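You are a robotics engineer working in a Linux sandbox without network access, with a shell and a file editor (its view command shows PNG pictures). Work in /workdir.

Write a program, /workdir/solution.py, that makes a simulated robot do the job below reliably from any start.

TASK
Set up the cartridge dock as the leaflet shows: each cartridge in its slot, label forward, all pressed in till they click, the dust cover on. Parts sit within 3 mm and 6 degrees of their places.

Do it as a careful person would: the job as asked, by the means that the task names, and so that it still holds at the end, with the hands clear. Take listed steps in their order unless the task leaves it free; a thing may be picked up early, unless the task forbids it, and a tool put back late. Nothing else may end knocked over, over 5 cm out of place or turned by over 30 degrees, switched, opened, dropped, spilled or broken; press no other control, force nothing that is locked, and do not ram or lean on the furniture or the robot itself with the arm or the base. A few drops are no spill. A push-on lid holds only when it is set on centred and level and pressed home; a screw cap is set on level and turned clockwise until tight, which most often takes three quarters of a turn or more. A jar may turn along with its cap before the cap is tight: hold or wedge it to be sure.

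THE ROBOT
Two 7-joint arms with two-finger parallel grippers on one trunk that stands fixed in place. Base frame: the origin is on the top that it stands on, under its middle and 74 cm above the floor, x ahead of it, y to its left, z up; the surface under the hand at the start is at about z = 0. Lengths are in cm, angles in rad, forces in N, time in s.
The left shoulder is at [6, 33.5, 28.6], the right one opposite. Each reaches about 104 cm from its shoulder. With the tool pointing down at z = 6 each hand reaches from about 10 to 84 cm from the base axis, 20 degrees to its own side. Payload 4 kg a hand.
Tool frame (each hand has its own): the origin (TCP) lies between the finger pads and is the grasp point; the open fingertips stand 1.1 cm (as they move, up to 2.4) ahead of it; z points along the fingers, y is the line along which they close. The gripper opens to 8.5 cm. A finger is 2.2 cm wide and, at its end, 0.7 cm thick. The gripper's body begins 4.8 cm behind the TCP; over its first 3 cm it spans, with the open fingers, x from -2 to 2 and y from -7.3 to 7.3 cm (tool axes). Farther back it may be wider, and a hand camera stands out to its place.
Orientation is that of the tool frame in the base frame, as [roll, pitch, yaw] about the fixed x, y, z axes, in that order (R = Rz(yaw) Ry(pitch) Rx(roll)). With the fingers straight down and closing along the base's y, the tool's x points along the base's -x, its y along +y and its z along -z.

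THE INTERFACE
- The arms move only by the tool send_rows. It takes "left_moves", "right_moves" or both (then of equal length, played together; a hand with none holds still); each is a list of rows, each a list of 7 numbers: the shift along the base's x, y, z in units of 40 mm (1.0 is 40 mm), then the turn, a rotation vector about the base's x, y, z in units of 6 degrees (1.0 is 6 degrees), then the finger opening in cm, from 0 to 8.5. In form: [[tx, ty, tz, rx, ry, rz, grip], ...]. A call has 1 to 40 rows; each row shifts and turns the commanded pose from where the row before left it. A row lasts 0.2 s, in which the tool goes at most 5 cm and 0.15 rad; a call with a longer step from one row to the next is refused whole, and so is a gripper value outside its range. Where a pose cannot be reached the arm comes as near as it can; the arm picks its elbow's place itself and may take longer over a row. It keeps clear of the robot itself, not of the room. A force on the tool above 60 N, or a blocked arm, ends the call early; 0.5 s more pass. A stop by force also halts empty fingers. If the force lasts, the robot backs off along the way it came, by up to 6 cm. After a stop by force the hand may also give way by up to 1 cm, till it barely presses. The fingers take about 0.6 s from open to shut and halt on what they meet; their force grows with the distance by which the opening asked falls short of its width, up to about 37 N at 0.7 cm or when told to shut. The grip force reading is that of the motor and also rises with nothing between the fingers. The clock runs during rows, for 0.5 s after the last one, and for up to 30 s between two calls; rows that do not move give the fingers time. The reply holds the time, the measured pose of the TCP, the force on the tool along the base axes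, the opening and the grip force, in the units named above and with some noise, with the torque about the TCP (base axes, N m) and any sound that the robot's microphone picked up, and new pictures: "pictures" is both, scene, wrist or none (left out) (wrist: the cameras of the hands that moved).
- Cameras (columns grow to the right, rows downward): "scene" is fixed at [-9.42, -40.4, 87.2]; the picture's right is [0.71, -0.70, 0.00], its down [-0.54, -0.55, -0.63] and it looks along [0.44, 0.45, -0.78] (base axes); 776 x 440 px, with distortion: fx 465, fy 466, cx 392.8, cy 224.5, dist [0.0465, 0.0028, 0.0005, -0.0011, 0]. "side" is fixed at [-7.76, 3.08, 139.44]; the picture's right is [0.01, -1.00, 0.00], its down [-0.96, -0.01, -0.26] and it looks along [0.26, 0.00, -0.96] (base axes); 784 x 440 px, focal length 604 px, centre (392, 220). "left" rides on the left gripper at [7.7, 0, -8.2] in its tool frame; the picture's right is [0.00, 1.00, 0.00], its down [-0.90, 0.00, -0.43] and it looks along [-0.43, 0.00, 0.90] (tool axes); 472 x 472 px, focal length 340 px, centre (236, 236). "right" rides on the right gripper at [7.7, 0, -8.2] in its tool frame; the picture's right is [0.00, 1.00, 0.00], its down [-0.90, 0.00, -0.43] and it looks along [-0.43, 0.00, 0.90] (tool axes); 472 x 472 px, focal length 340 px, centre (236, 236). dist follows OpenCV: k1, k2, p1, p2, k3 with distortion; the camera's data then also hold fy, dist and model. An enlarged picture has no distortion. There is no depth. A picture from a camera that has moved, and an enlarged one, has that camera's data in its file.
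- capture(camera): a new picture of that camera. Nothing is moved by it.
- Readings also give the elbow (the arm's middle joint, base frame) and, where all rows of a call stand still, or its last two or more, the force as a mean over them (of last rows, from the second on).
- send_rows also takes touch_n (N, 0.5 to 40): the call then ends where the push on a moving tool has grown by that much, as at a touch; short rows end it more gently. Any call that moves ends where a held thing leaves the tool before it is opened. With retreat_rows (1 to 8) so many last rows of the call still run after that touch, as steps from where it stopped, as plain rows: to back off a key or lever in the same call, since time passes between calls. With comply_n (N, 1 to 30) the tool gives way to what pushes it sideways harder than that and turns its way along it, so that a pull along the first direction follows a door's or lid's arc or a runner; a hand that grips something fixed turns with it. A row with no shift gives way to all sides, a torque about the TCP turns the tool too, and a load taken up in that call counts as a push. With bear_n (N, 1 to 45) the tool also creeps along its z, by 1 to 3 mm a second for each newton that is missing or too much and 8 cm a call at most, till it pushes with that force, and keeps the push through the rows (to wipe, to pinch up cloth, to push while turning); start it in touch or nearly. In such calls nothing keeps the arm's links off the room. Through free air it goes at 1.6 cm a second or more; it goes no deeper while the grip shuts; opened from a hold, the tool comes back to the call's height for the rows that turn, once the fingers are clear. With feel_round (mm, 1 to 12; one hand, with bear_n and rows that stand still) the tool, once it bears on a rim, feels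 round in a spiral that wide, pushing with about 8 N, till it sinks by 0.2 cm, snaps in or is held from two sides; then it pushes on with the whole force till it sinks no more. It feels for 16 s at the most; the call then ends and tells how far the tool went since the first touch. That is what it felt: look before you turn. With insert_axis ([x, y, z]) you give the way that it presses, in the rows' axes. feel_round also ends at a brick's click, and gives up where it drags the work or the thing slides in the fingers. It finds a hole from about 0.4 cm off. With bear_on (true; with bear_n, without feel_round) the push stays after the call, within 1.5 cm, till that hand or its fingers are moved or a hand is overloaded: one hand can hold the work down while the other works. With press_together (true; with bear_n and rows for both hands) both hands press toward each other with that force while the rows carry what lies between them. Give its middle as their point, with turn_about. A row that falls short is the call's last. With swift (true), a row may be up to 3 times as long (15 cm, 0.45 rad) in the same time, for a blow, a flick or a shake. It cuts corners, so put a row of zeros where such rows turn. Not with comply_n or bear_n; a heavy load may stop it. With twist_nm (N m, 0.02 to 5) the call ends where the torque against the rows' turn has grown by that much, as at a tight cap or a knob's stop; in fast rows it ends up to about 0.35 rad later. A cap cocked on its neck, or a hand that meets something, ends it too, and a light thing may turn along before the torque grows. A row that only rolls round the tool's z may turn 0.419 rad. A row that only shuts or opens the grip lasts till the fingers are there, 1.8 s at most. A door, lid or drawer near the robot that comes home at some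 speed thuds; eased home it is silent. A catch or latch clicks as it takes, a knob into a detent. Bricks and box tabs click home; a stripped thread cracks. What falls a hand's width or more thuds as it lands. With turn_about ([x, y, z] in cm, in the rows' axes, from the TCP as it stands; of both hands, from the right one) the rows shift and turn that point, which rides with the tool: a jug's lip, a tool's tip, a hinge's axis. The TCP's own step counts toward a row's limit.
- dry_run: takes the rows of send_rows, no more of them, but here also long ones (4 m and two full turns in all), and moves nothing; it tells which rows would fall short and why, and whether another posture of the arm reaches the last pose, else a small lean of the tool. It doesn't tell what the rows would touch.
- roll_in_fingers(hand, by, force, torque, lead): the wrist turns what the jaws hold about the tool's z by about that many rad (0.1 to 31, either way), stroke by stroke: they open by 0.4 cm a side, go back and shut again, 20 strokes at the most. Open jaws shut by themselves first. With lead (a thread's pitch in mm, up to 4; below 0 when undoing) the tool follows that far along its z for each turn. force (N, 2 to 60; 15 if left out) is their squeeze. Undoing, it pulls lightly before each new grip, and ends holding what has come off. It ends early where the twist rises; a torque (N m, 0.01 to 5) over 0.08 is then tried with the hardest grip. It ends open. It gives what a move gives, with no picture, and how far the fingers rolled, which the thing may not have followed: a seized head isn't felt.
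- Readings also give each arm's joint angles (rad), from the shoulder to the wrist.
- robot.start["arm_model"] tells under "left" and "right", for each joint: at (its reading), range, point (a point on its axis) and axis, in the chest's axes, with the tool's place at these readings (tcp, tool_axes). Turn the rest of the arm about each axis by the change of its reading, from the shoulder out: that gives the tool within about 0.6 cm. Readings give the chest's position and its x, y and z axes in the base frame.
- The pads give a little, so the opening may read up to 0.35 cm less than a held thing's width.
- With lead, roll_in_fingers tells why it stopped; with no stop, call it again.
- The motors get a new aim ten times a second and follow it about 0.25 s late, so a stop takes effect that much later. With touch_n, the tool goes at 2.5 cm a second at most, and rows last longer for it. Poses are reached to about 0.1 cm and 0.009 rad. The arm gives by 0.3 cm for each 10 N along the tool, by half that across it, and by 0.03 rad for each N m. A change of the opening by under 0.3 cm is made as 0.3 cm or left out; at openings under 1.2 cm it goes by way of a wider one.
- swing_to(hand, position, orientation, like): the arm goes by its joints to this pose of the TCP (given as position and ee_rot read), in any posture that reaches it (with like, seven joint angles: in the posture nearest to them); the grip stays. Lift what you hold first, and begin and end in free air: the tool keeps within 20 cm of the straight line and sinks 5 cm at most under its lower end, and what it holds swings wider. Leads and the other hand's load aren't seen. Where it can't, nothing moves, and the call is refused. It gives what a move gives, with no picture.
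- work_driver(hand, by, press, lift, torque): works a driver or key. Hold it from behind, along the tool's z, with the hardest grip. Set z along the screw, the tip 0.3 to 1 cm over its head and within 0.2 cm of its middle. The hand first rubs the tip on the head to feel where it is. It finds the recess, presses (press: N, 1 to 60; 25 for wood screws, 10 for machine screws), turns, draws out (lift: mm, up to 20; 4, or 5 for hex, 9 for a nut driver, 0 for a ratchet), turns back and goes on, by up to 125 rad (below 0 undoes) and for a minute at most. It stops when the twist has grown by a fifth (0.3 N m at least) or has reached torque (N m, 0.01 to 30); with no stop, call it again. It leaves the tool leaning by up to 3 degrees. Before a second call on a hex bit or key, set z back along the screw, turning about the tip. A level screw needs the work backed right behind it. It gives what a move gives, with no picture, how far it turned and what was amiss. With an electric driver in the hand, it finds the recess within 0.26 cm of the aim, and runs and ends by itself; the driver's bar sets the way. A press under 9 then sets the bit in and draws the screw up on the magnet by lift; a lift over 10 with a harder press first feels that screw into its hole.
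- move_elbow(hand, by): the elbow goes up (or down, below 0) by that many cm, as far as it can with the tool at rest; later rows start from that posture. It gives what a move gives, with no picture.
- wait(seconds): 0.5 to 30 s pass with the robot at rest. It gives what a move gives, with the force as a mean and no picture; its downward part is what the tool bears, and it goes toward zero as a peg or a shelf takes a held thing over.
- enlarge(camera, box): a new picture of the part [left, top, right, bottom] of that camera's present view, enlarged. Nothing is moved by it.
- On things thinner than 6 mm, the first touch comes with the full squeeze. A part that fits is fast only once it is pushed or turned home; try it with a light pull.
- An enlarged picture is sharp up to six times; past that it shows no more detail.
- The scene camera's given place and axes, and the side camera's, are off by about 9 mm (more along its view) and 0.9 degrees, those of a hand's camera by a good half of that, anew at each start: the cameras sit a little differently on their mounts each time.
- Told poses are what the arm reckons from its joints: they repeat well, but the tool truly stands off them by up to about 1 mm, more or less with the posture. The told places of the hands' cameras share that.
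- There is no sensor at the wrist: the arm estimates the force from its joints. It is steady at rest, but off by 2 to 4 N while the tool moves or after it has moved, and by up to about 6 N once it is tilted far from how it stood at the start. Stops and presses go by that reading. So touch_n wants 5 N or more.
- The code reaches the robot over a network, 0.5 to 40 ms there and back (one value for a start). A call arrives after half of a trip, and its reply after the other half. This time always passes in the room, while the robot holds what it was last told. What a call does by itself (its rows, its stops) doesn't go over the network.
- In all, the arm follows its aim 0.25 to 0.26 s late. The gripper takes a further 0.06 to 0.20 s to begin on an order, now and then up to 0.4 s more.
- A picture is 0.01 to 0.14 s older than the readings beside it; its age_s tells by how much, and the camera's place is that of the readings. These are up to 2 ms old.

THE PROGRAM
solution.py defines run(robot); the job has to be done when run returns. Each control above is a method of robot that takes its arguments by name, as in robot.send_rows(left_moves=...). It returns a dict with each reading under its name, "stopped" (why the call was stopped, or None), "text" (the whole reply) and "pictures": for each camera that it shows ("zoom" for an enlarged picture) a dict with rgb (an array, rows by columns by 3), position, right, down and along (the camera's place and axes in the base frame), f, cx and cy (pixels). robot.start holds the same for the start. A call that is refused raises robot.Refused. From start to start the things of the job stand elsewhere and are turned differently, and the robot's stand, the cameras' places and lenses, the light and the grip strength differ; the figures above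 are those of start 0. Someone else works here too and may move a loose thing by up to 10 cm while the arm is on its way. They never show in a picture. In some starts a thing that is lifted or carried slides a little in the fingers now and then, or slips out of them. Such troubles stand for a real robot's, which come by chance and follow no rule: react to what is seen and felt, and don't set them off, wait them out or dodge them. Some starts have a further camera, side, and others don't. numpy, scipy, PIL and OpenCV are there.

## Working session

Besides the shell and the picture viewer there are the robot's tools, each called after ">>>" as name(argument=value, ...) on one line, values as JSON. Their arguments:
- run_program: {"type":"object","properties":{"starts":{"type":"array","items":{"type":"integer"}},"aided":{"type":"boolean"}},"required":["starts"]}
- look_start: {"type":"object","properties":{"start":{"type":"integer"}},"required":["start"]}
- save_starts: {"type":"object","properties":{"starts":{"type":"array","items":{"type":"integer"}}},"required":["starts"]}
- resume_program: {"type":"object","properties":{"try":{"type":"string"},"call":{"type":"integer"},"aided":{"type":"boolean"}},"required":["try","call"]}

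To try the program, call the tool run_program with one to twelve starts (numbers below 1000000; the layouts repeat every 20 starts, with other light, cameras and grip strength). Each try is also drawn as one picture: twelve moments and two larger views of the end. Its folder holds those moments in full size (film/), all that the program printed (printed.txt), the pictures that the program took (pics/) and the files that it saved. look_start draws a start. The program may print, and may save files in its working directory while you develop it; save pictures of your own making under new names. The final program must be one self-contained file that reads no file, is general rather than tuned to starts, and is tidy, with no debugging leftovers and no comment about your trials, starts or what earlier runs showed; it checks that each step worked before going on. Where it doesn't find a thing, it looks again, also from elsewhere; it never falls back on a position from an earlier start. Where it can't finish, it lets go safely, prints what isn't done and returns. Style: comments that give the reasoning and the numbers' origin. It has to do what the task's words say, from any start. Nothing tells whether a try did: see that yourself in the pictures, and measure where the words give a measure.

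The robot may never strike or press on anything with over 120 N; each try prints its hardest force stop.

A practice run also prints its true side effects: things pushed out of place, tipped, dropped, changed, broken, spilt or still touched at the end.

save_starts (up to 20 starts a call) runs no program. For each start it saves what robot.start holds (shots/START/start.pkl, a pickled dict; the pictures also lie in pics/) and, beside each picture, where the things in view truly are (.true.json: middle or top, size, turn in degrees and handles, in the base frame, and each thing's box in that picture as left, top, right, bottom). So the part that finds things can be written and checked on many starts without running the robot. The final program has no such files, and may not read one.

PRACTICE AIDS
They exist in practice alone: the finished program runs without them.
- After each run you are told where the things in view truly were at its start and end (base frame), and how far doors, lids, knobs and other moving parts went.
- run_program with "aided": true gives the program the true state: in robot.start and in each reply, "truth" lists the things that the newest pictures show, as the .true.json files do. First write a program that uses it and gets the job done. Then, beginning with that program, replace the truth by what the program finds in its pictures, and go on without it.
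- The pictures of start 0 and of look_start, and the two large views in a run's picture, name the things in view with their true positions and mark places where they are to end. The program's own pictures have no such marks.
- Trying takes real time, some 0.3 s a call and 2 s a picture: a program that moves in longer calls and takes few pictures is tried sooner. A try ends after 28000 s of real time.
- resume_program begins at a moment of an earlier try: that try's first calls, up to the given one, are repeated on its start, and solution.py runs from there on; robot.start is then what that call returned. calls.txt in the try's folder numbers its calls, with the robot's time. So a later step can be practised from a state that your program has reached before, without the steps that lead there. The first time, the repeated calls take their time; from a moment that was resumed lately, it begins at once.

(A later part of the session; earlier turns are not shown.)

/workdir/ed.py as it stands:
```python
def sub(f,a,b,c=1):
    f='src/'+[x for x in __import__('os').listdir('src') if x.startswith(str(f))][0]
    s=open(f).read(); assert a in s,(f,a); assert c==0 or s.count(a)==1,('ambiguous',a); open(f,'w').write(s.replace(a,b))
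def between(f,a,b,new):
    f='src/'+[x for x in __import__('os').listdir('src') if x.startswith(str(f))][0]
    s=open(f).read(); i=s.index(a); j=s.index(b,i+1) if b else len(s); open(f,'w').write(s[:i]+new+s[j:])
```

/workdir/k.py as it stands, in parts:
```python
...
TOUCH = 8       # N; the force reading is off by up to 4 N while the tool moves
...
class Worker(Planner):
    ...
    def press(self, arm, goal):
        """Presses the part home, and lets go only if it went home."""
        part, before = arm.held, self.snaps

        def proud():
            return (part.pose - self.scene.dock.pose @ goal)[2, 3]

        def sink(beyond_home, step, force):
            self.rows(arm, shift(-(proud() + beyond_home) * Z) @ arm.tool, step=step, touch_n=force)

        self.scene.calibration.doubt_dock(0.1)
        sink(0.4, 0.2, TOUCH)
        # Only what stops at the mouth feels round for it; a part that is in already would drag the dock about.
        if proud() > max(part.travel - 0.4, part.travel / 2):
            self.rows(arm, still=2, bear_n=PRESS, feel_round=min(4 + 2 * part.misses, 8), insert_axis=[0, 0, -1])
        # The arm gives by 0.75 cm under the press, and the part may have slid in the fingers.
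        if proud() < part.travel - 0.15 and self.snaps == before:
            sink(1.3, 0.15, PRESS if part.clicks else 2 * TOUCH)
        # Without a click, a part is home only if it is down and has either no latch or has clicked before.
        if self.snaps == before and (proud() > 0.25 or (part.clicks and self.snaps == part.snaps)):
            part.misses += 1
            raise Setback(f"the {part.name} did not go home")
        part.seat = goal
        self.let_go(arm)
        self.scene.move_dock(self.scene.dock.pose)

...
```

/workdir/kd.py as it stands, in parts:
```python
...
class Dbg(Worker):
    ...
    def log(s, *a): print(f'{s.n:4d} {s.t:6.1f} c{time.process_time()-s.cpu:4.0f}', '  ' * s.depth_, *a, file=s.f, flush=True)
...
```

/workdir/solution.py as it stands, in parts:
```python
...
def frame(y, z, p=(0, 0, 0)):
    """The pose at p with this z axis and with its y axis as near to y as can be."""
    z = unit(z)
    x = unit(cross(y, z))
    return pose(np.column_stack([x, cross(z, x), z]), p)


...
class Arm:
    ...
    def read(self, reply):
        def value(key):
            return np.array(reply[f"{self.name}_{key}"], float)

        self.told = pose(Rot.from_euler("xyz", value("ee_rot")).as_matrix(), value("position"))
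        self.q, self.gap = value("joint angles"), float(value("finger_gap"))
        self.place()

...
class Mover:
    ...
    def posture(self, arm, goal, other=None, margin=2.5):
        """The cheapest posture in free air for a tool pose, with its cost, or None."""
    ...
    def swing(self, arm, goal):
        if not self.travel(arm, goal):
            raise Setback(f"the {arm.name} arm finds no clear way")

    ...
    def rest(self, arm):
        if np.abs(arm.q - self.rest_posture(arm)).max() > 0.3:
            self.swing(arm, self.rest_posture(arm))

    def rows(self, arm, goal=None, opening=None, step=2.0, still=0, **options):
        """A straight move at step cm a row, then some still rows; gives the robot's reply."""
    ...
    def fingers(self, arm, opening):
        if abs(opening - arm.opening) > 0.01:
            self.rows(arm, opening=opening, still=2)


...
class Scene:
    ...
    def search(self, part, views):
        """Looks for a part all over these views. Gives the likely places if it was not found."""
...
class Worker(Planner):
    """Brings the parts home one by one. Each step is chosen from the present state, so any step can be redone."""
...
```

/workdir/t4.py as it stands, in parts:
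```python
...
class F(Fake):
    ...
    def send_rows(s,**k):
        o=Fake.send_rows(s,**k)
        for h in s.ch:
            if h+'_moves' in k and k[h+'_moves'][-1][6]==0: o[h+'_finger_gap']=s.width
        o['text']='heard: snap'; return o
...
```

View /workdir/tmp/m.png

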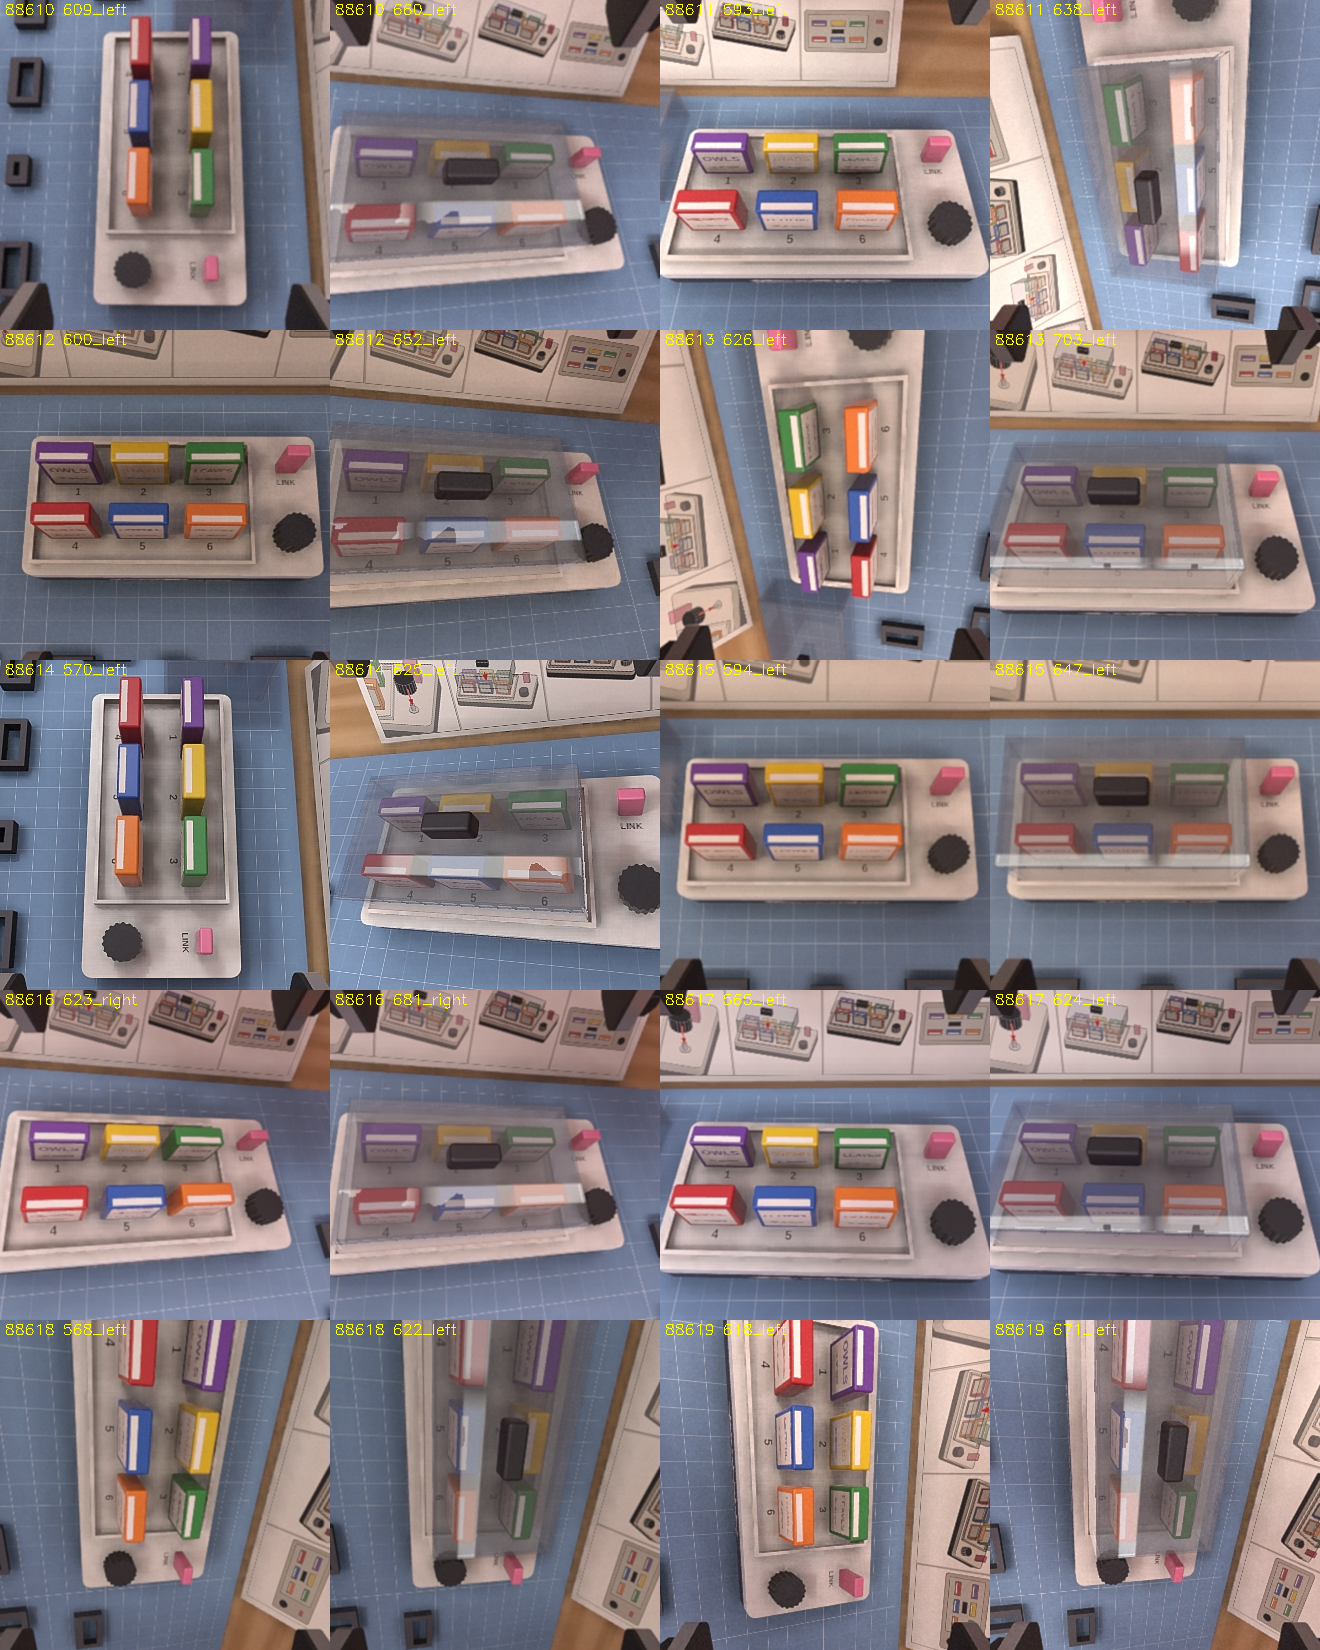

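```bash
cd /workdir; cp solution.py final_033.py; ls -d runs/*/log.txt | cut -d/ -f2 | cut -d_ -f1 | uniq -c | tr '\n' ' '; python - <<'E'
import glob,re
for part in ('knob','dust cover'):
  print('=====',part)
  for f in sorted(glob.glob('runs/02[0-8]_*/log.txt')):
    L=open(f).read().splitlines()
    for i,l in enumerate(L):
        if re.search(r'  press \w+$',l) and any(re.search(r'insert \w+',x) for x in L[max(0,i-14):i]):
            # which part?
            prev=[x for x in L[:i] if re.search(r' take \w+ ',x)]
            if not prev or part not in prev[-1]: continue
            out=[]
            for x in L[i+1:i+8]:
                if 'FEEL' in x: out.append('FEEL '+re.sub(r'.*first touch','',x)[:75])
                elif '!!' in x: out.append(x[6:12].strip()+':'+re.sub(r'stopped in row.*?: ','',x.split('!!')[1])[-62:].strip())
                elif 'let_go' in x or 'SETBACK' in x: break
            if any('FEEL' in o for o in out): print(f[5:-8], L[i][6:12], ' | '.join(out)[:330])
E
```

```text
      2 012       2 013       8 014       8 015      10 016      10 017      10 019      10 020       4 021       6 022      10 023       6 024       6 027       8 028 ===== knob
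020_start62 922.4  924.4:touch [1.0, 1.0, 1.0] 2.73 proud 0.76 | 927.4:sank heard: snap [1.0, 1.0, 0.0] 2.73 proud -0.22 | FEEL : [-0.02, 0.03, -0.99]']
020_start70 996.4  998.2:touch [-2.0, 0.0, 3.0] 2.76 proud 0.92 | 006.8:sank heard: snap [-0.0, 0.0, 2.0] 2.72 proud -0.51 | FEEL : [-0.22, 0.01, -1.4]']
020_start72 879.1  880.6:touch [1.0, -1.0, 0.0] 2.77 proud 1.24 | 886.4:sank heard: snap [-1.0, -2.0, 1.0] 2.74 proud -0.19 | FEEL : [0.05, 0.2, -1.45]']
020_start74 791.7  793.4:touch [-2.0, -1.0, 1.0] 2.81 proud 0.94 | 796.2:sank heard: snap [-2.0, -2.0, 0.0] 2.81 proud -0.04 | FEEL : [-0.07, -0.02, -0.97]']
020_start76 987.6  989.4:touch [1.0, -0.0, 1.0] 2.73 proud 0.99 | 992.4:sank heard: snap [2.0, 2.0, 0.0] 2.73 proud -0.00 | FEEL : [0.03, 0.05, -0.98]']
021_start70 696.8  698.6:touch [-1.0, 1.0, 1.0] 2.76 proud 0.93 | 706.6:sank heard: snap [1.0, 1.0, -1.0] 2.72 proud -0.08 | FEEL : [-0.13, 0.1, -0.13]']
021_start73 744.0  745.8:touch [0.0, -1.0, 2.0] 2.75 proud 0.94 | 749.4:sank heard: snap [1.0, 1.0, 3.0] 2.75 proud -0.11 | FEEL : [-0.11, 0.0, -1.06]']
021_start76 675.2  677.2:touch [-1.0, 0.0, 1.0] 2.77 proud 0.80 | 682.9:sank heard: snap [0.0, -1.0, 3.0] 2.73 proud -0.80 | FEEL : [-0.1, 0.21, -1.62]']
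023_start44 153.4  155.0:touch [0.0, -1.0, 2.0] 2.72 proud 0.94 | 164.2:sank heard: snap [-0.0, -1.0, -0.0] 2.72 proud -0.03 | FEEL : [0.07, 0.05, -0.12]']
023_start83 946.5  948.2:touch [0.0, -1.0, 1.0] 2.76 proud 1.00 | 956.1:sank heard: snap [-0.0, -1.0, 3.0] 2.76 proud 0.06 | FEEL : [-0.31, 0.17, -0.13]']
023_start86 825.1  826.9:touch [0.0, 1.0, -0.0] 2.8 proud 0.96 | 831.2:sank heard: snap [-0.0, 0.0, 0.0] 2.73 proud -0.63 | FEEL : [-0.04, 0.02, -1.6]']
023_start87 838.8  840.4:touch [1.0, -1.0, 3.0] 2.81 proud 1.06 | 843.4:sank heard: snap [-2.0, -1.0, 2.0] 2.73 proud -0.00 | FEEL : [0.04, 0.08, -1.08]']
023_start88 821.4  823.1:touch [0.0, 1.0, 4.0] 2.75 proud 0.98 | 825.8:sank heard: snap [-1.0, 1.0, 3.0] 2.72 proud 0.01 | FEEL : [-0.03, -0.06, -0.97]']
023_start98 856.7  858.4:touch [-1.0, 1.0, 0.0] 2.8 proud 0.97 | 861.4:sank heard: snap [-1.0, 0.0, -1.0] 2.8 proud -0.03 | FEEL : [-0.08, 0.06, -1.0]']
028_start223 569.4  571.2:touch [1.0, -1.0, 2.0] 2.74 proud 0.89 | 579.3:sank heard: snap [0.0, -1.0, 3.0] 2.74 proud -0.05 | FEEL : [-0.37, 0.23, -0.12]']
028_start312 753.4  755.1:touch [2.0, 1.0, 1.0] 2.76 proud 1.03 | FEEL : [-0.01, 0.08, -0.08]'] | 774.6:touch [1.0, 1.0, 1.0] 2.71 proud 0.88
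028_start312 784.9  786.7:touch [1.0, 0.0, 0.0] 2.71 proud 0.96 | FEEL : [0.2, 0.64, -0.04]'] | 806.3:touch [-1.0, 0.0, 3.0] 2.71 proud 0.80
028_start335 092.4  093.7:touch [-1.0, -2.0, -2.0] 2.81 proud 1.44 | 100.4:sank heard: snap [3.0, -1.0, -2.0] 2.81 proud 0.29 | FEEL : [0.1, -0.3, -1.16]']
028_start359 394.9  396.6:touch [-1.0, -1.0, 0.0] 2.75 proud 1.06 | FEEL : [-0.05, 0.14, -0.21]'] | 416.3:touch [-1.0, -3.0, 4.0] 2.72 proud 0.61
028_start359 426.5  428.2:touch [-1.0, -2.0, 0.0] 2.72 proud 1.02 | FEEL : [0.14, 0.63, -0.01]']
===== dust cover
020_start41 947.3  949.1:touch [-1.0, -1.0, -3.0] 1.41 proud 0.47 | 958.3:sank [-4.0, -1.0, -3.0] 1.41 proud -0.05 | FEEL : [-0.1, 0.04, -0.5]'] | 960.0:touch [2.0, -0.0, -1.0] 1.41 proud -0.05
020_start62 989.5  991.0:touch [1.0, 0.0, -1.0] 1.4 proud 0.60 | 000.0:sank [1.0, 0.0, 1.0] 1.4 proud 0.02 | FEEL : [-0.12, 0.07, -0.55]'] | 001.6:touch [-0.0, 0.0, 0.0] 1.4 proud 0.02
020_start69 955.4  956.9:touch [-2.0, -2.0, 2.0] 1.4 proud 0.59 | FEEL : [-0.07, 0.15, -0.73]'] | 975.9:touch [-1.0, -3.0, 2.0] 1.44 proud -0.11
020_start70 136.9  138.5:touch [-2.0, 0.0, 0.0] 1.4 proud 0.63 | 153.5:sank [-2.0, -1.0, 0.0] 1.4 proud -0.02 | FEEL : [0.14, 0.05, -0.61]'] | 155.1:touch [-3.0, -1.0, -0.0] 1.4 proud -0.02
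020_start71 977.5  979.2:touch [-0.0, -0.0, -0.0] 1.41 proud 0.44 | 991.6:sank [-0.0, 0.0, 1.0] 1.41 proud 0.10 | FEEL : [0.06, 0.1, -0.34]'] | 993.4:touch [-1.0, 1.0, 0.0] 1.41 proud 0.09
020_start72 058.1  059.6:touch [1.0, -1.0, -2.0] 1.4 proud 0.61 | FEEL : [0.06, 0.02, -0.43]'] | 078.6:touch [0.0, -1.0, 0.0] 1.4 proud -0.07
020_start73 867.1  868.8:touch [-1.0, -0.0, 1.0] 1.41 proud 0.48 | 884.5:sank [-1.0, -1.0, 0.0] 1.41 proud -0.03 | FEEL : [0.0, 0.14, -0.5]'] | 886.2:touch [-1.0, -0.0, 1.0] 1.41 proud -0.04
020_start74 862.2  864.0:touch [-1.0, -1.0, -2.0] 1.4 proud 0.45 | 880.5:sank [-2.0, -2.0, 2.0] 1.4 proud -0.07 | FEEL : [0.02, 0.08, -0.49]'] | 882.1:touch [-1.0, -1.0, -1.0] 1.4 proud -0.06
020_start75 144.8  146.6:touch [1.0, -1.0, 1.0] 1.4 proud 0.33 | 157.9:sank [0.0, 0.0, 1.0] 1.4 proud 0.01 | FEEL : [-0.16, 0.04, -0.35]'] | 159.6:touch [-0.0, 0.0, 1.0] 1.4 proud 0.01
021_start70 783.9  785.5:touch [-1.0, -2.0, -1.0] 1.4 proud 0.66 | 789.6:sank [-2.0, -0.0, 2.0] 1.4 proud 0.08 | FEEL : [-0.11, -0.01, -0.54]'] | 791.4:touch [-2.0, 1.0, 2.0] 1.4 proud 0.08
021_start76 770.7  772.2:touch [2.0, 1.0, -0.0] 1.4 proud 0.56 | 785.1:sank [-3.0, -0.0, -0.0] 1.4 proud -0.02 | FEEL : [0.06, 0.14, -0.44]'] | 787.0:touch [0.0, 1.0, 3.0] 1.4 proud -0.02
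022_start80 473.3  474.8:touch [-1.0, 1.0, 3.0] 1.4 proud 0.51 | FEEL : [-0.29, -0.2, -0.33]'] | 493.9:touch [-2.0, -1.0, 2.0] 1.4 proud 0.21
022_start81 340.4  342.3:touch [0.0, -2.0, -2.0] 1.4 proud 0.30 | FEEL : [0.02, -0.03, -0.32]'] | 361.4:touch [1.0, 0.0, 1.0] 1.4 proud -0.05
023_start44 250.4  252.3:touch [0.0, -0.0, -0.0] 1.4 proud 0.47 | FEEL : [-0.23, 0.05, -0.39]'] | 271.5:touch [3.0, -2.0, 0.0] 1.44 proud 0.01
023_start80 926.0  927.4:touch [-1.0, 0.0, 0.0] 1.4 proud 0.56 | 933.3:sank [0.0, -2.0, -1.0] 1.4 proud 0.03 | FEEL : [-0.11, 0.07, -0.52]'] | 934.9:touch [-1.0, 1.0, 2.0] 1.4 proud 0.02
023_start84 953.0  954.7:touch [2.0, -1.0, -2.0] 1.4 proud 0.50 | FEEL : [-0.06, -0.07, -0.38]'] | 973.6:touch [-0.0, 0.0, 1.0] 1.4 proud 0.03
023_start88 905.4  907.0:touch [-1.0, 1.0, 1.0] 1.39 proud 0.51 | FEEL : [0.12, -0.03, -0.35]'] | 926.0:touch [0.0, 2.0, 3.0] 1.39 proud 0.08
023_start96 993.1  994.8:touch [-0.0, -0.0, -3.0] 1.4 proud 0.46 | 012.4:sank [-0.0, -1.0, -4.0] 1.4 proud -0.13 | FEEL : [0.12, 0.04, -0.6]'] | 014.1:touch [0.0, -1.0, -2.0] 1.4 proud -0.12
023_start98 933.9  935.4:touch [-1.0, 0.0, 0.0] 1.4 proud 0.67 | 940.4:sank [-0.0, -2.0, 4.0] 1.4 proud 0.06 | FEEL : [-0.12, 0.04, -0.56]'] | 942.3:touch [0.0, -1.0, -2.0] 1.4 proud 0.06
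024_start109 387.2  388.8:touch [2.0, 0.0, -2.0] 1.39 proud 0.55 | 401.5:sank [1.0, 1.0, 1.0] 1.39 proud -0.02 | FEEL : [-0.16, 0.09, -0.56]'] | 403.2:touch [2.0, 1.0, 0.0] 1.39 proud -0.02
028_start335 210.1  211.6:touch [3.0, -2.0, -2.0] 1.39 proud 0.62 | FEEL : [0.02, 0.24, -0.11]']
```

```bash
cd /workdir; cat > tmp/tail.py <<'E'


def run(robot):
    w = Worker(robot)
    arm = w.right
    w.rest(w.left)
    over = frame(Y, -Z, (36, -7.5, 16))
    w.swing(arm, w.posture(arm, over, margin=0.5)[0])
    w.fingers(arm, 0)
    w.rows(arm, frame(Y, -Z, (36, -7.5, 4.6)), step=1.0, touch_n=8)
    w.rows(arm, frame(Y, -Z, (36, -1.7, 4.6)), step=0.4, touch_n=25)
    w.rows(arm, over, step=1.5)
    w.rest(arm)
E
cat src/*.py tmp/tail.py > solution.py
```

```text
(no output)
```

>>> run_program(starts=[88617], aided=true)

```text
start 88617: the program ran to its end; ended at 20 s after 7 calls; force stops 0; side effects: none; picture: runs/035_start88617/film.png
truly, at the start (base frame, cm): dust cover middle [39.9, 32.2, 4.3], turned 86.0 degrees; purple design cartridge middle [25.6, 4.2, 1.7], turned 108.0 degrees; yellow design cartridge middle [30.3, -19.2, 1.7], turned -70.0 degrees; green design cartridge middle [27.7, 24.2, 1.7], turned -121.0 degrees; red design cartridge middle [17.4, 20.8, 1.7], turned -35.0 degrees; blue design cartridge middle [25.5, 36.7, 1.7], turned 37.0 degrees; orange design cartridge middle [25.3, -5.2, 1.7], turned 168.0 degrees; link stick middle [22.0, 8.0, 3.2], turned -90.0 degrees; selector knob middle [15.5, -24.1, 1.4], turned 112.0 degrees; dock leaflet middle [59.5, 8.0, 13.3], turned -90.0 degrees; cartridge dock middle [36.0, 8.0, 3.2], turned -90.0 degrees; blue project board middle [32.5, 8.0, 1.0], turned -90.0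 degrees
truly, at the end (base frame, cm): dust cover middle [39.9, 32.3, 4.3], turned 86.0 degrees; purple design cartridge middle [25.6, 4.3, 1.7], turned 108.0 degrees; yellow design cartridge middle [30.3, -19.1, 1.7], turned -70.0 degrees; green design cartridge middle [27.7, 24.3, 1.7], turned -121.0 degrees; red design cartridge middle [17.4, 20.9, 1.7], turned -35.0 degrees; blue design cartridge middle [25.5, 36.8, 1.7], turned 37.0 degrees; orange design cartridge middle [25.3, -5.2, 1.7], turned 168.0 degrees; link stick middle [22.0, 8.1, 3.2], turned -90.0 degrees; selector knob middle [15.5, -24.1, 1.4], turned 113.0 degrees
```

```bash
cd /workdir; cp final_033.py solution.py; python - <<'E'
import cv2,glob,numpy as np
a=cv2.imread('runs/034_start88617/film.png'); b=cv2.imread(sorted(glob.glob('runs/035_*/film.png'))[0])
print(a.shape,b.shape)
cv2.imwrite('tmp/m.png',np.vstack([cv2.resize(x[600:1000,0:640],None,fx=2,fy=2,interpolation=cv2.INTER_CUBIC) for x in (a,b)]))
E
```

```text
(1000, 1280, 3) (1000, 1280, 3)
```

View /workdir/tmp/m.png

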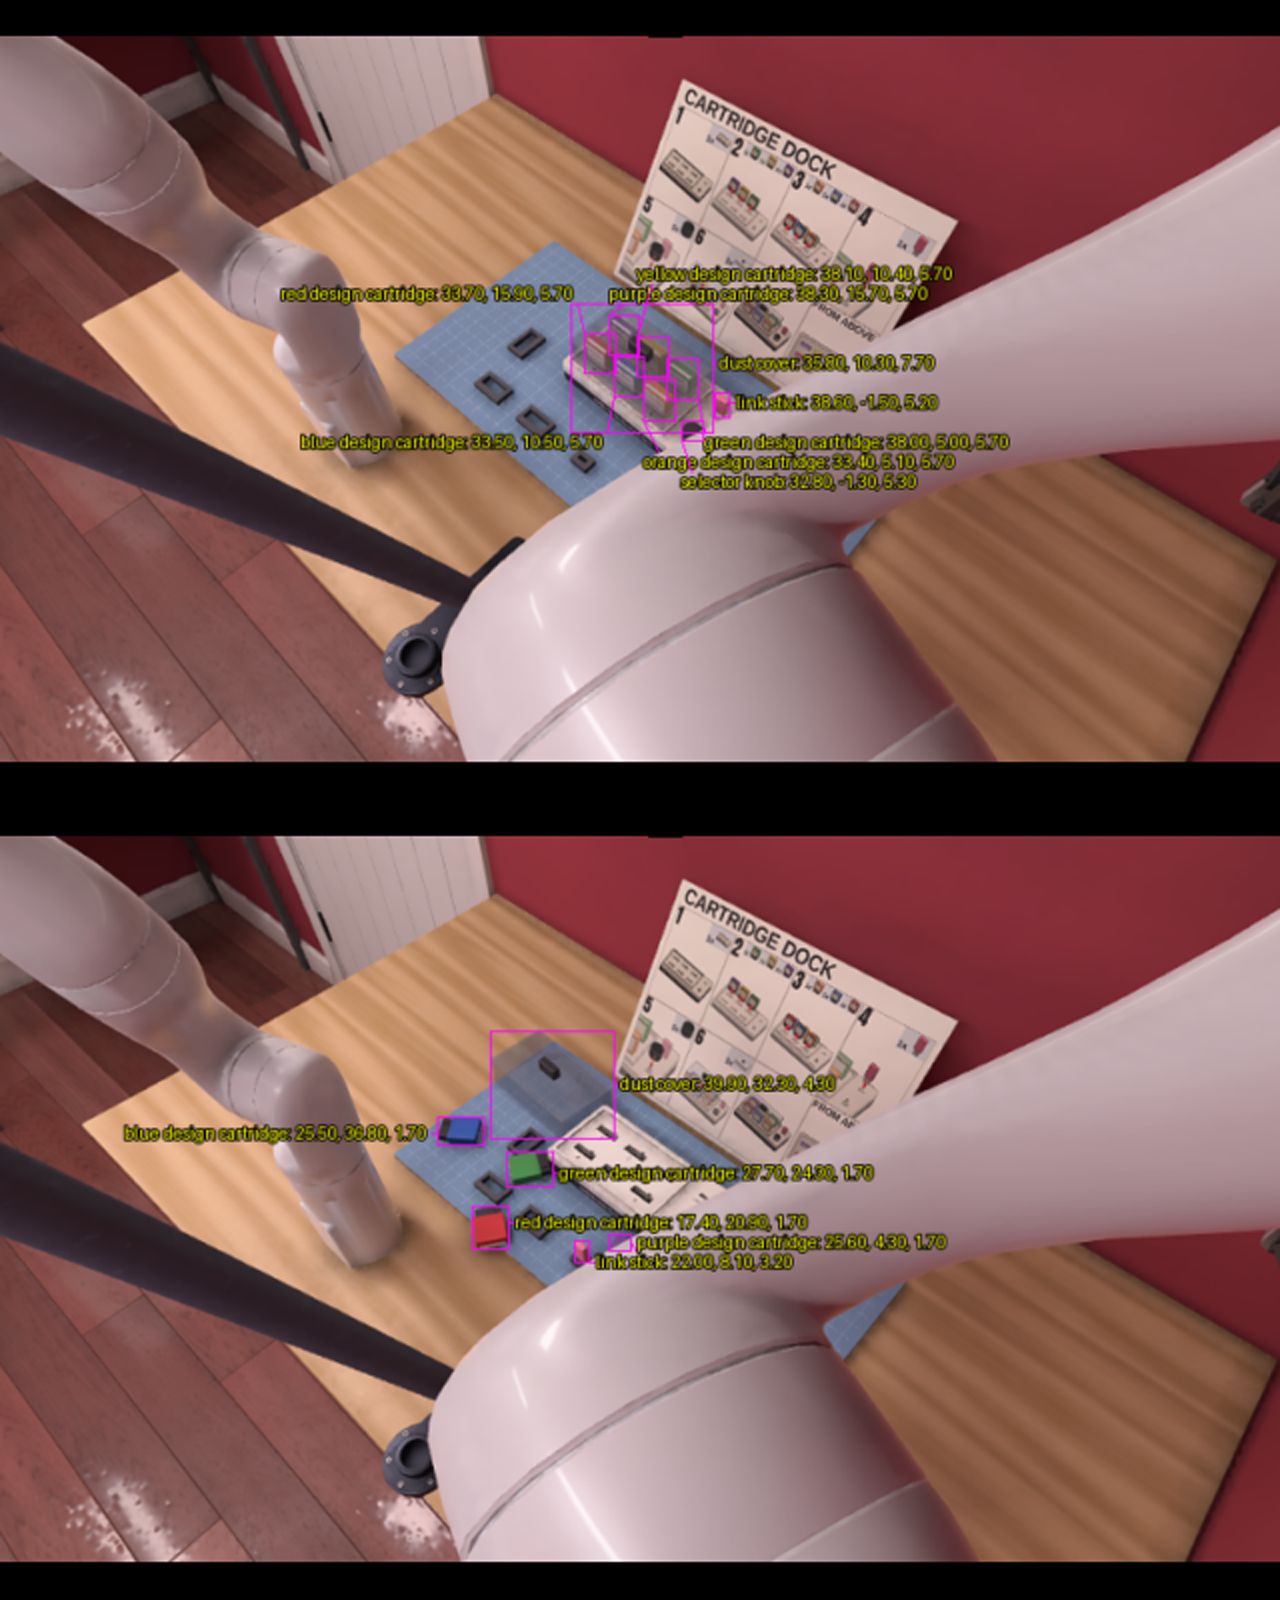

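```bash
cd /workdir; sed -n 500,512p runs/034_start88617/calls.txt | tr '\n' ';'; cat > solution.py <<'E'
import numpy as np
def show(r, h):
    print(r["time_s"], r[h + "_position"], r[h + "_contact_force"], r["stopped"] if "stopped" in r else "", [l for l in r["text"].splitlines() if l.startswith("heard") or "first touch" in l])
def run(robot):
    s = robot.start
    h = min(("left", "right"), key=lambda h: s[h + "_position"][2])
    show(s, h)
    show(robot.send_rows(**{h + "_moves": [[0] * 7] * 2}, bear_n=25, feel_round=2, insert_axis=[0, 0, -1]), h)
    show(robot.send_rows(**{h + "_moves": [[0, 0, -0.15 / 4, 0, 0, 0, 0]] * 14}, touch_n=25), h)
    robot.send_rows(**{h + "_moves": [[0] * 6 + [3.9]] * 3 + [[0, 0, 0.4, 0, 0, 0, 3.9]] * 5})
E
```

```text
500 865.0 s wait;501 865.0 s capture;502 865.8 s send_rows;503 868.5 s send_rows;504 869.6 s send_rows;505 871.3 s send_rows;506 888.8 s send_rows;507 891.1 s send_rows;508 892.6 s send_rows;509 894.4 s send_rows;510 897.4 s swing_to;511 898.9 s send_rows;512 899.9 s wait;
```

>>> resume_program(try="034_start88617", call=505)

```text
start 88617: the program ran to its end; ended at 894 s after 3 calls; force stops 0; side effects: none; picture: runs/036_start88617/film.png
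truly, at the start (base frame, cm): dust cover middle [39.9, 32.2, 4.3], turned 86.0 degrees; purple design cartridge middle [25.6, 4.2, 1.7], turned 108.0 degrees; yellow design cartridge middle [30.3, -19.2, 1.7], turned -70.0 degrees; green design cartridge middle [27.7, 24.2, 1.7], turned -121.0 degrees; red design cartridge middle [17.4, 20.8, 1.7], turned -35.0 degrees; blue design cartridge middle [25.5, 36.7, 1.7], turned 37.0 degrees; orange design cartridge middle [25.3, -5.2, 1.7], turned 168.0 degrees; link stick middle [22.0, 8.0, 3.2], turned -90.0 degrees; selector knob middle [15.5, -24.1, 1.4], turned 112.0 degrees; dock leaflet middle [59.5, 8.0, 13.3], turned -90.0 degrees; cartridge dock middle [36.0, 8.0, 3.2], turned -90.0 degrees; blue project board middle [32.5, 8.0, 1.0], turned -90.0 degrees
truly, at the end (base frame, cm): dust cover middle [39.9, 32.2, 4.3], turned 86.0 degrees; purple design cartridge middle [38.3, 15.8, 5.7], turned -91.0 degrees; yellow design cartridge middle [38.2, 10.4, 5.7], turned -90.0 degrees; green design cartridge middle [38.2, 5.0, 5.7], turned -90.0 degrees; red design cartridge middle [33.7, 15.9, 5.7], turned -90.0 degrees; blue design cartridge middle [33.6, 10.5, 5.7], turned -90.0 degrees; orange design cartridge middle [33.6, 5.1, 5.7], turned -90.0 degrees; link stick middle [38.8, -1.4, 5.2], turned -91.0 degrees; selector knob middle [33.0, -1.3, 5.3], turned 167.0 degrees; cartridge dock middle [35.9, 8.1, 3.2], turned -90.0 degrees; blue project board middle [32.5, 8.0, 1.0], turned -90.0 degrees; dock leaflet middle [59.5, 8.0, 13.3], turned -90.0 degrees
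871.3 [32.97, -1.03, 8.22] [-0.7, 0.2, -0.4] stopped in row 6 (left hand): the force on the tool changed by as much as was asked; the commanded pose now lies on the row's line, as far along as the tool got []
888.8 [32.93, -0.98, 7.34] [2.7, -1.1, 5.5] None ['the left tool went since the first touch: [-0.05, 0.02, 0.0]']
891.3 [32.85, -0.96, 7.13] [0.1, -2.5, 0.5] stopped in row 10 (left hand): the force on the tool changed by as much as was asked; the commanded pose now lies on the row's line, as far along as the tool got ['heard: snap']
```

```bash
cd /workdir; python - <<'E'
s=open('solution.py').read()
s=s.replace('''[[0] * 7] * 2}, bear_n=25, feel_round=2, insert_axis=[0, 0, -1])''','''[[0, 0, -0.05, 0, 0, 0, 0]] * 7}, touch_n=8)''')
open('solution.py','w').write(s)
E
sed -n 485,492p runs/033_start7206/calls.txt | tr '\n' ';'; sed -n 530,537p runs/034_start88612/calls.txt | tr '\n' ';'
```

```text
485 839.2 s send_rows;486 842.1 s send_rows;487 843.2 s send_rows;488 844.9 s send_rows;489 853.1 s send_rows;490 854.5 s send_rows;491 856.2 s send_rows;492 858.2 s swing_to;530 960.6 s send_rows;531 963.3 s send_rows;532 964.4 s send_rows;533 966.3 s send_rows;534 974.6 s send_rows;535 976.0 s send_rows;536 977.7 s send_rows;537 980.1 s swing_to;
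```

>>> resume_program(try="034_start88617", call=505)

```text
start 88617: the program ran to its end; ended at 878 s after 3 calls; force stops 0; side effects: none; picture: runs/037_start88617/film.png
truly, at the start (base frame, cm): dust cover middle [39.9, 32.2, 4.3], turned 86.0 degrees; purple design cartridge middle [25.6, 4.2, 1.7], turned 108.0 degrees; yellow design cartridge middle [30.3, -19.2, 1.7], turned -70.0 degrees; green design cartridge middle [27.7, 24.2, 1.7], turned -121.0 degrees; red design cartridge middle [17.4, 20.8, 1.7], turned -35.0 degrees; blue design cartridge middle [25.5, 36.7, 1.7], turned 37.0 degrees; orange design cartridge middle [25.3, -5.2, 1.7], turned 168.0 degrees; link stick middle [22.0, 8.0, 3.2], turned -90.0 degrees; selector knob middle [15.5, -24.1, 1.4], turned 112.0 degrees; dock leaflet middle [59.5, 8.0, 13.3], turned -90.0 degrees; cartridge dock middle [36.0, 8.0, 3.2], turned -90.0 degrees; blue project board middle [32.5, 8.0, 1.0], turned -90.0 degrees
truly, at the end (base frame, cm): dust cover middle [39.9, 32.2, 4.3], turned 86.0 degrees; purple design cartridge middle [38.3, 15.8, 5.7], turned -90.0 degrees; yellow design cartridge middle [38.3, 10.4, 5.7], turned -90.0 degrees; green design cartridge middle [38.3, 5.0, 5.7], turned -90.0 degrees; red design cartridge middle [33.7, 15.9, 5.7], turned -90.0 degrees; blue design cartridge middle [33.7, 10.4, 5.7], turned -90.0 degrees; orange design cartridge middle [33.7, 5.0, 5.7], turned -90.0 degrees; link stick middle [38.9, -1.4, 5.2], turned -90.0 degrees; selector knob middle [33.1, -1.4, 5.3], turned 166.0 degrees; cartridge dock middle [36.0, 8.0, 3.2], turned -90.0 degrees; blue project board middle [32.5, 8.0, 1.0], turned -90.0 degrees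; dock leaflet middle [59.5, 8.0, 13.3], turned -90.0 degrees
871.3 [32.97, -1.03, 8.22] [-0.7, 0.2, -0.4] stopped in row 6 (left hand): the force on the tool changed by as much as was asked; the commanded pose now lies on the row's line, as far along as the tool got []
873.2 [32.98, -0.99, 7.39] [0.9, -1.0, 1.2] stopped in row 7 (left hand): the force on the tool changed by as much as was asked; the commanded pose now lies on the row's line, as far along as the tool got []
876.0 [32.99, -1.07, 6.85] [0.1, -1.8, 1.0] stopped in row 12 (left hand): the force on the tool changed by as much as was asked; the commanded pose now lies on the row's line, as far along as the tool got ['heard: snap']
```

>>> resume_program(try="033_start7206", call=488)

```text
start 7206: the program ran to its end; ended at 853 s after 3 calls; force stops 0; side effects: none; picture: runs/038_start7206/film.png
truly, at the start (base frame, cm): dust cover middle [34.3, 39.2, 4.3], turned -9.0 degrees; purple design cartridge middle [15.9, 18.4, 1.6], turned -122.0 degrees; yellow design cartridge middle [38.9, -14.0, 1.7], turned -75.0 degrees; green design cartridge middle [26.9, 24.3, 1.7], turned 39.0 degrees; red design cartridge middle [25.3, 18.7, 3.7], turned -95.0 degrees; blue design cartridge middle [27.0, 8.4, 1.7], turned 83.0 degrees; orange design cartridge middle [25.2, -24.5, 1.7], turned 161.0 degrees; link stick middle [22.0, 8.0, 3.2], turned -90.0 degrees; selector knob middle [10.7, -19.2, 0.9], turned 16.0 degrees; cartridge dock middle [36.0, 8.0, 3.2], turned -90.0 degrees; dock leaflet middle [59.5, 8.0, 13.3], turned -90.0 degrees; blue project board middle [32.5, 8.0, 1.0], turned -90.0 degrees
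truly, at the end (base frame, cm): dust cover middle [34.3, 39.2, 4.3], turned -9.0 degrees; purple design cartridge middle [38.3, 15.8, 5.7], turned -90.0 degrees; yellow design cartridge middle [38.3, 10.4, 5.7], turned -90.0 degrees; green design cartridge middle [38.3, 5.1, 5.8], turned -90.0 degrees; red design cartridge middle [33.7, 15.8, 5.7], turned -90.0 degrees; blue design cartridge middle [33.7, 10.4, 5.7], turned -90.0 degrees; orange design cartridge middle [33.7, 5.0, 5.7], turned -90.0 degrees; link stick middle [39.0, -1.4, 5.2], turned -90.0 degrees; selector knob middle [33.2, -1.4, 5.3], turned 15.0 degrees; cartridge dock middle [36.0, 8.0, 3.2], turned -90.0 degrees; blue project board middle [32.5, 8.0, 1.0], turned -90.0 degrees; dock leaflet middle [59.5, 8.0, 13.3], turned -90.0 degrees
844.9 [33.29, -1.48, 8.22] [0.1, 0.2, 1.9] stopped in row 6 (left hand): the force on the tool changed by as much as was asked; the commanded pose now lies on the row's line, as far along as the tool got []
846.9 [33.31, -1.47, 7.44] [-0.8, 1.1, 2.4] stopped in row 7 (left hand): the force on the tool changed by as much as was asked; the commanded pose now lies on the row's line, as far along as the tool got []
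850.0 [33.31, -1.55, 6.89] [-1.0, 0.9, 1.5] stopped in row 13 (left hand): the force on the tool changed by as much as was asked; the commanded pose now lies on the row's line, as far along as the tool got ['heard: snap']
```

```bash
cd /workdir; export OMP_NUM_THREADS=1 OPENBLAS_NUM_THREADS=1; PYTHONPATH=. python - <<'E'
from ed import *
sub(90,"""        def sink(beyond_home, step, force):""","""        def at_mouth():
            return proud() > max(part.travel - 0.4, part.travel / 2)

        def sink(beyond_home, step, force):""")
sub(90,"""        # Only what stops at the mouth feels round for it; a part that is in already would drag the dock about.
        if proud() > max(part.travel - 0.4, part.travel / 2):
""","""        if at_mouth():      # a first touch may be no more than a brief catch on the mouth's edge
            sink(0.4, 0.2, TOUCH)
        # Only what stays at the mouth feels round for it; a part that is in already would drag the dock about.
        if at_mouth():
""")
E
cat src/*.py > solution.py; cp solution.py k.py; cp solution.py final_039.py; python -c "import solution"; diff solution.py final_033.py; awk 'length>120' solution.py | wc -l
```

```text
2029,2031d2028
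<         def at_mouth():
<             return proud() > max(part.travel - 0.4, part.travel / 2)
< 
2037,2040c2034,2035
<         if at_mouth():      # a first touch may be no more than a brief catch on the mouth's edge
<             sink(0.4, 0.2, TOUCH)
<         # Only what stays at the mouth feels round for it; a part that is in already would drag the dock about.
<         if at_mouth():
---
>         # Only what stops at the mouth feels round for it; a part that is in already would drag the dock about.
>         if proud() > max(part.travel - 0.4, part.travel / 2):
0
```

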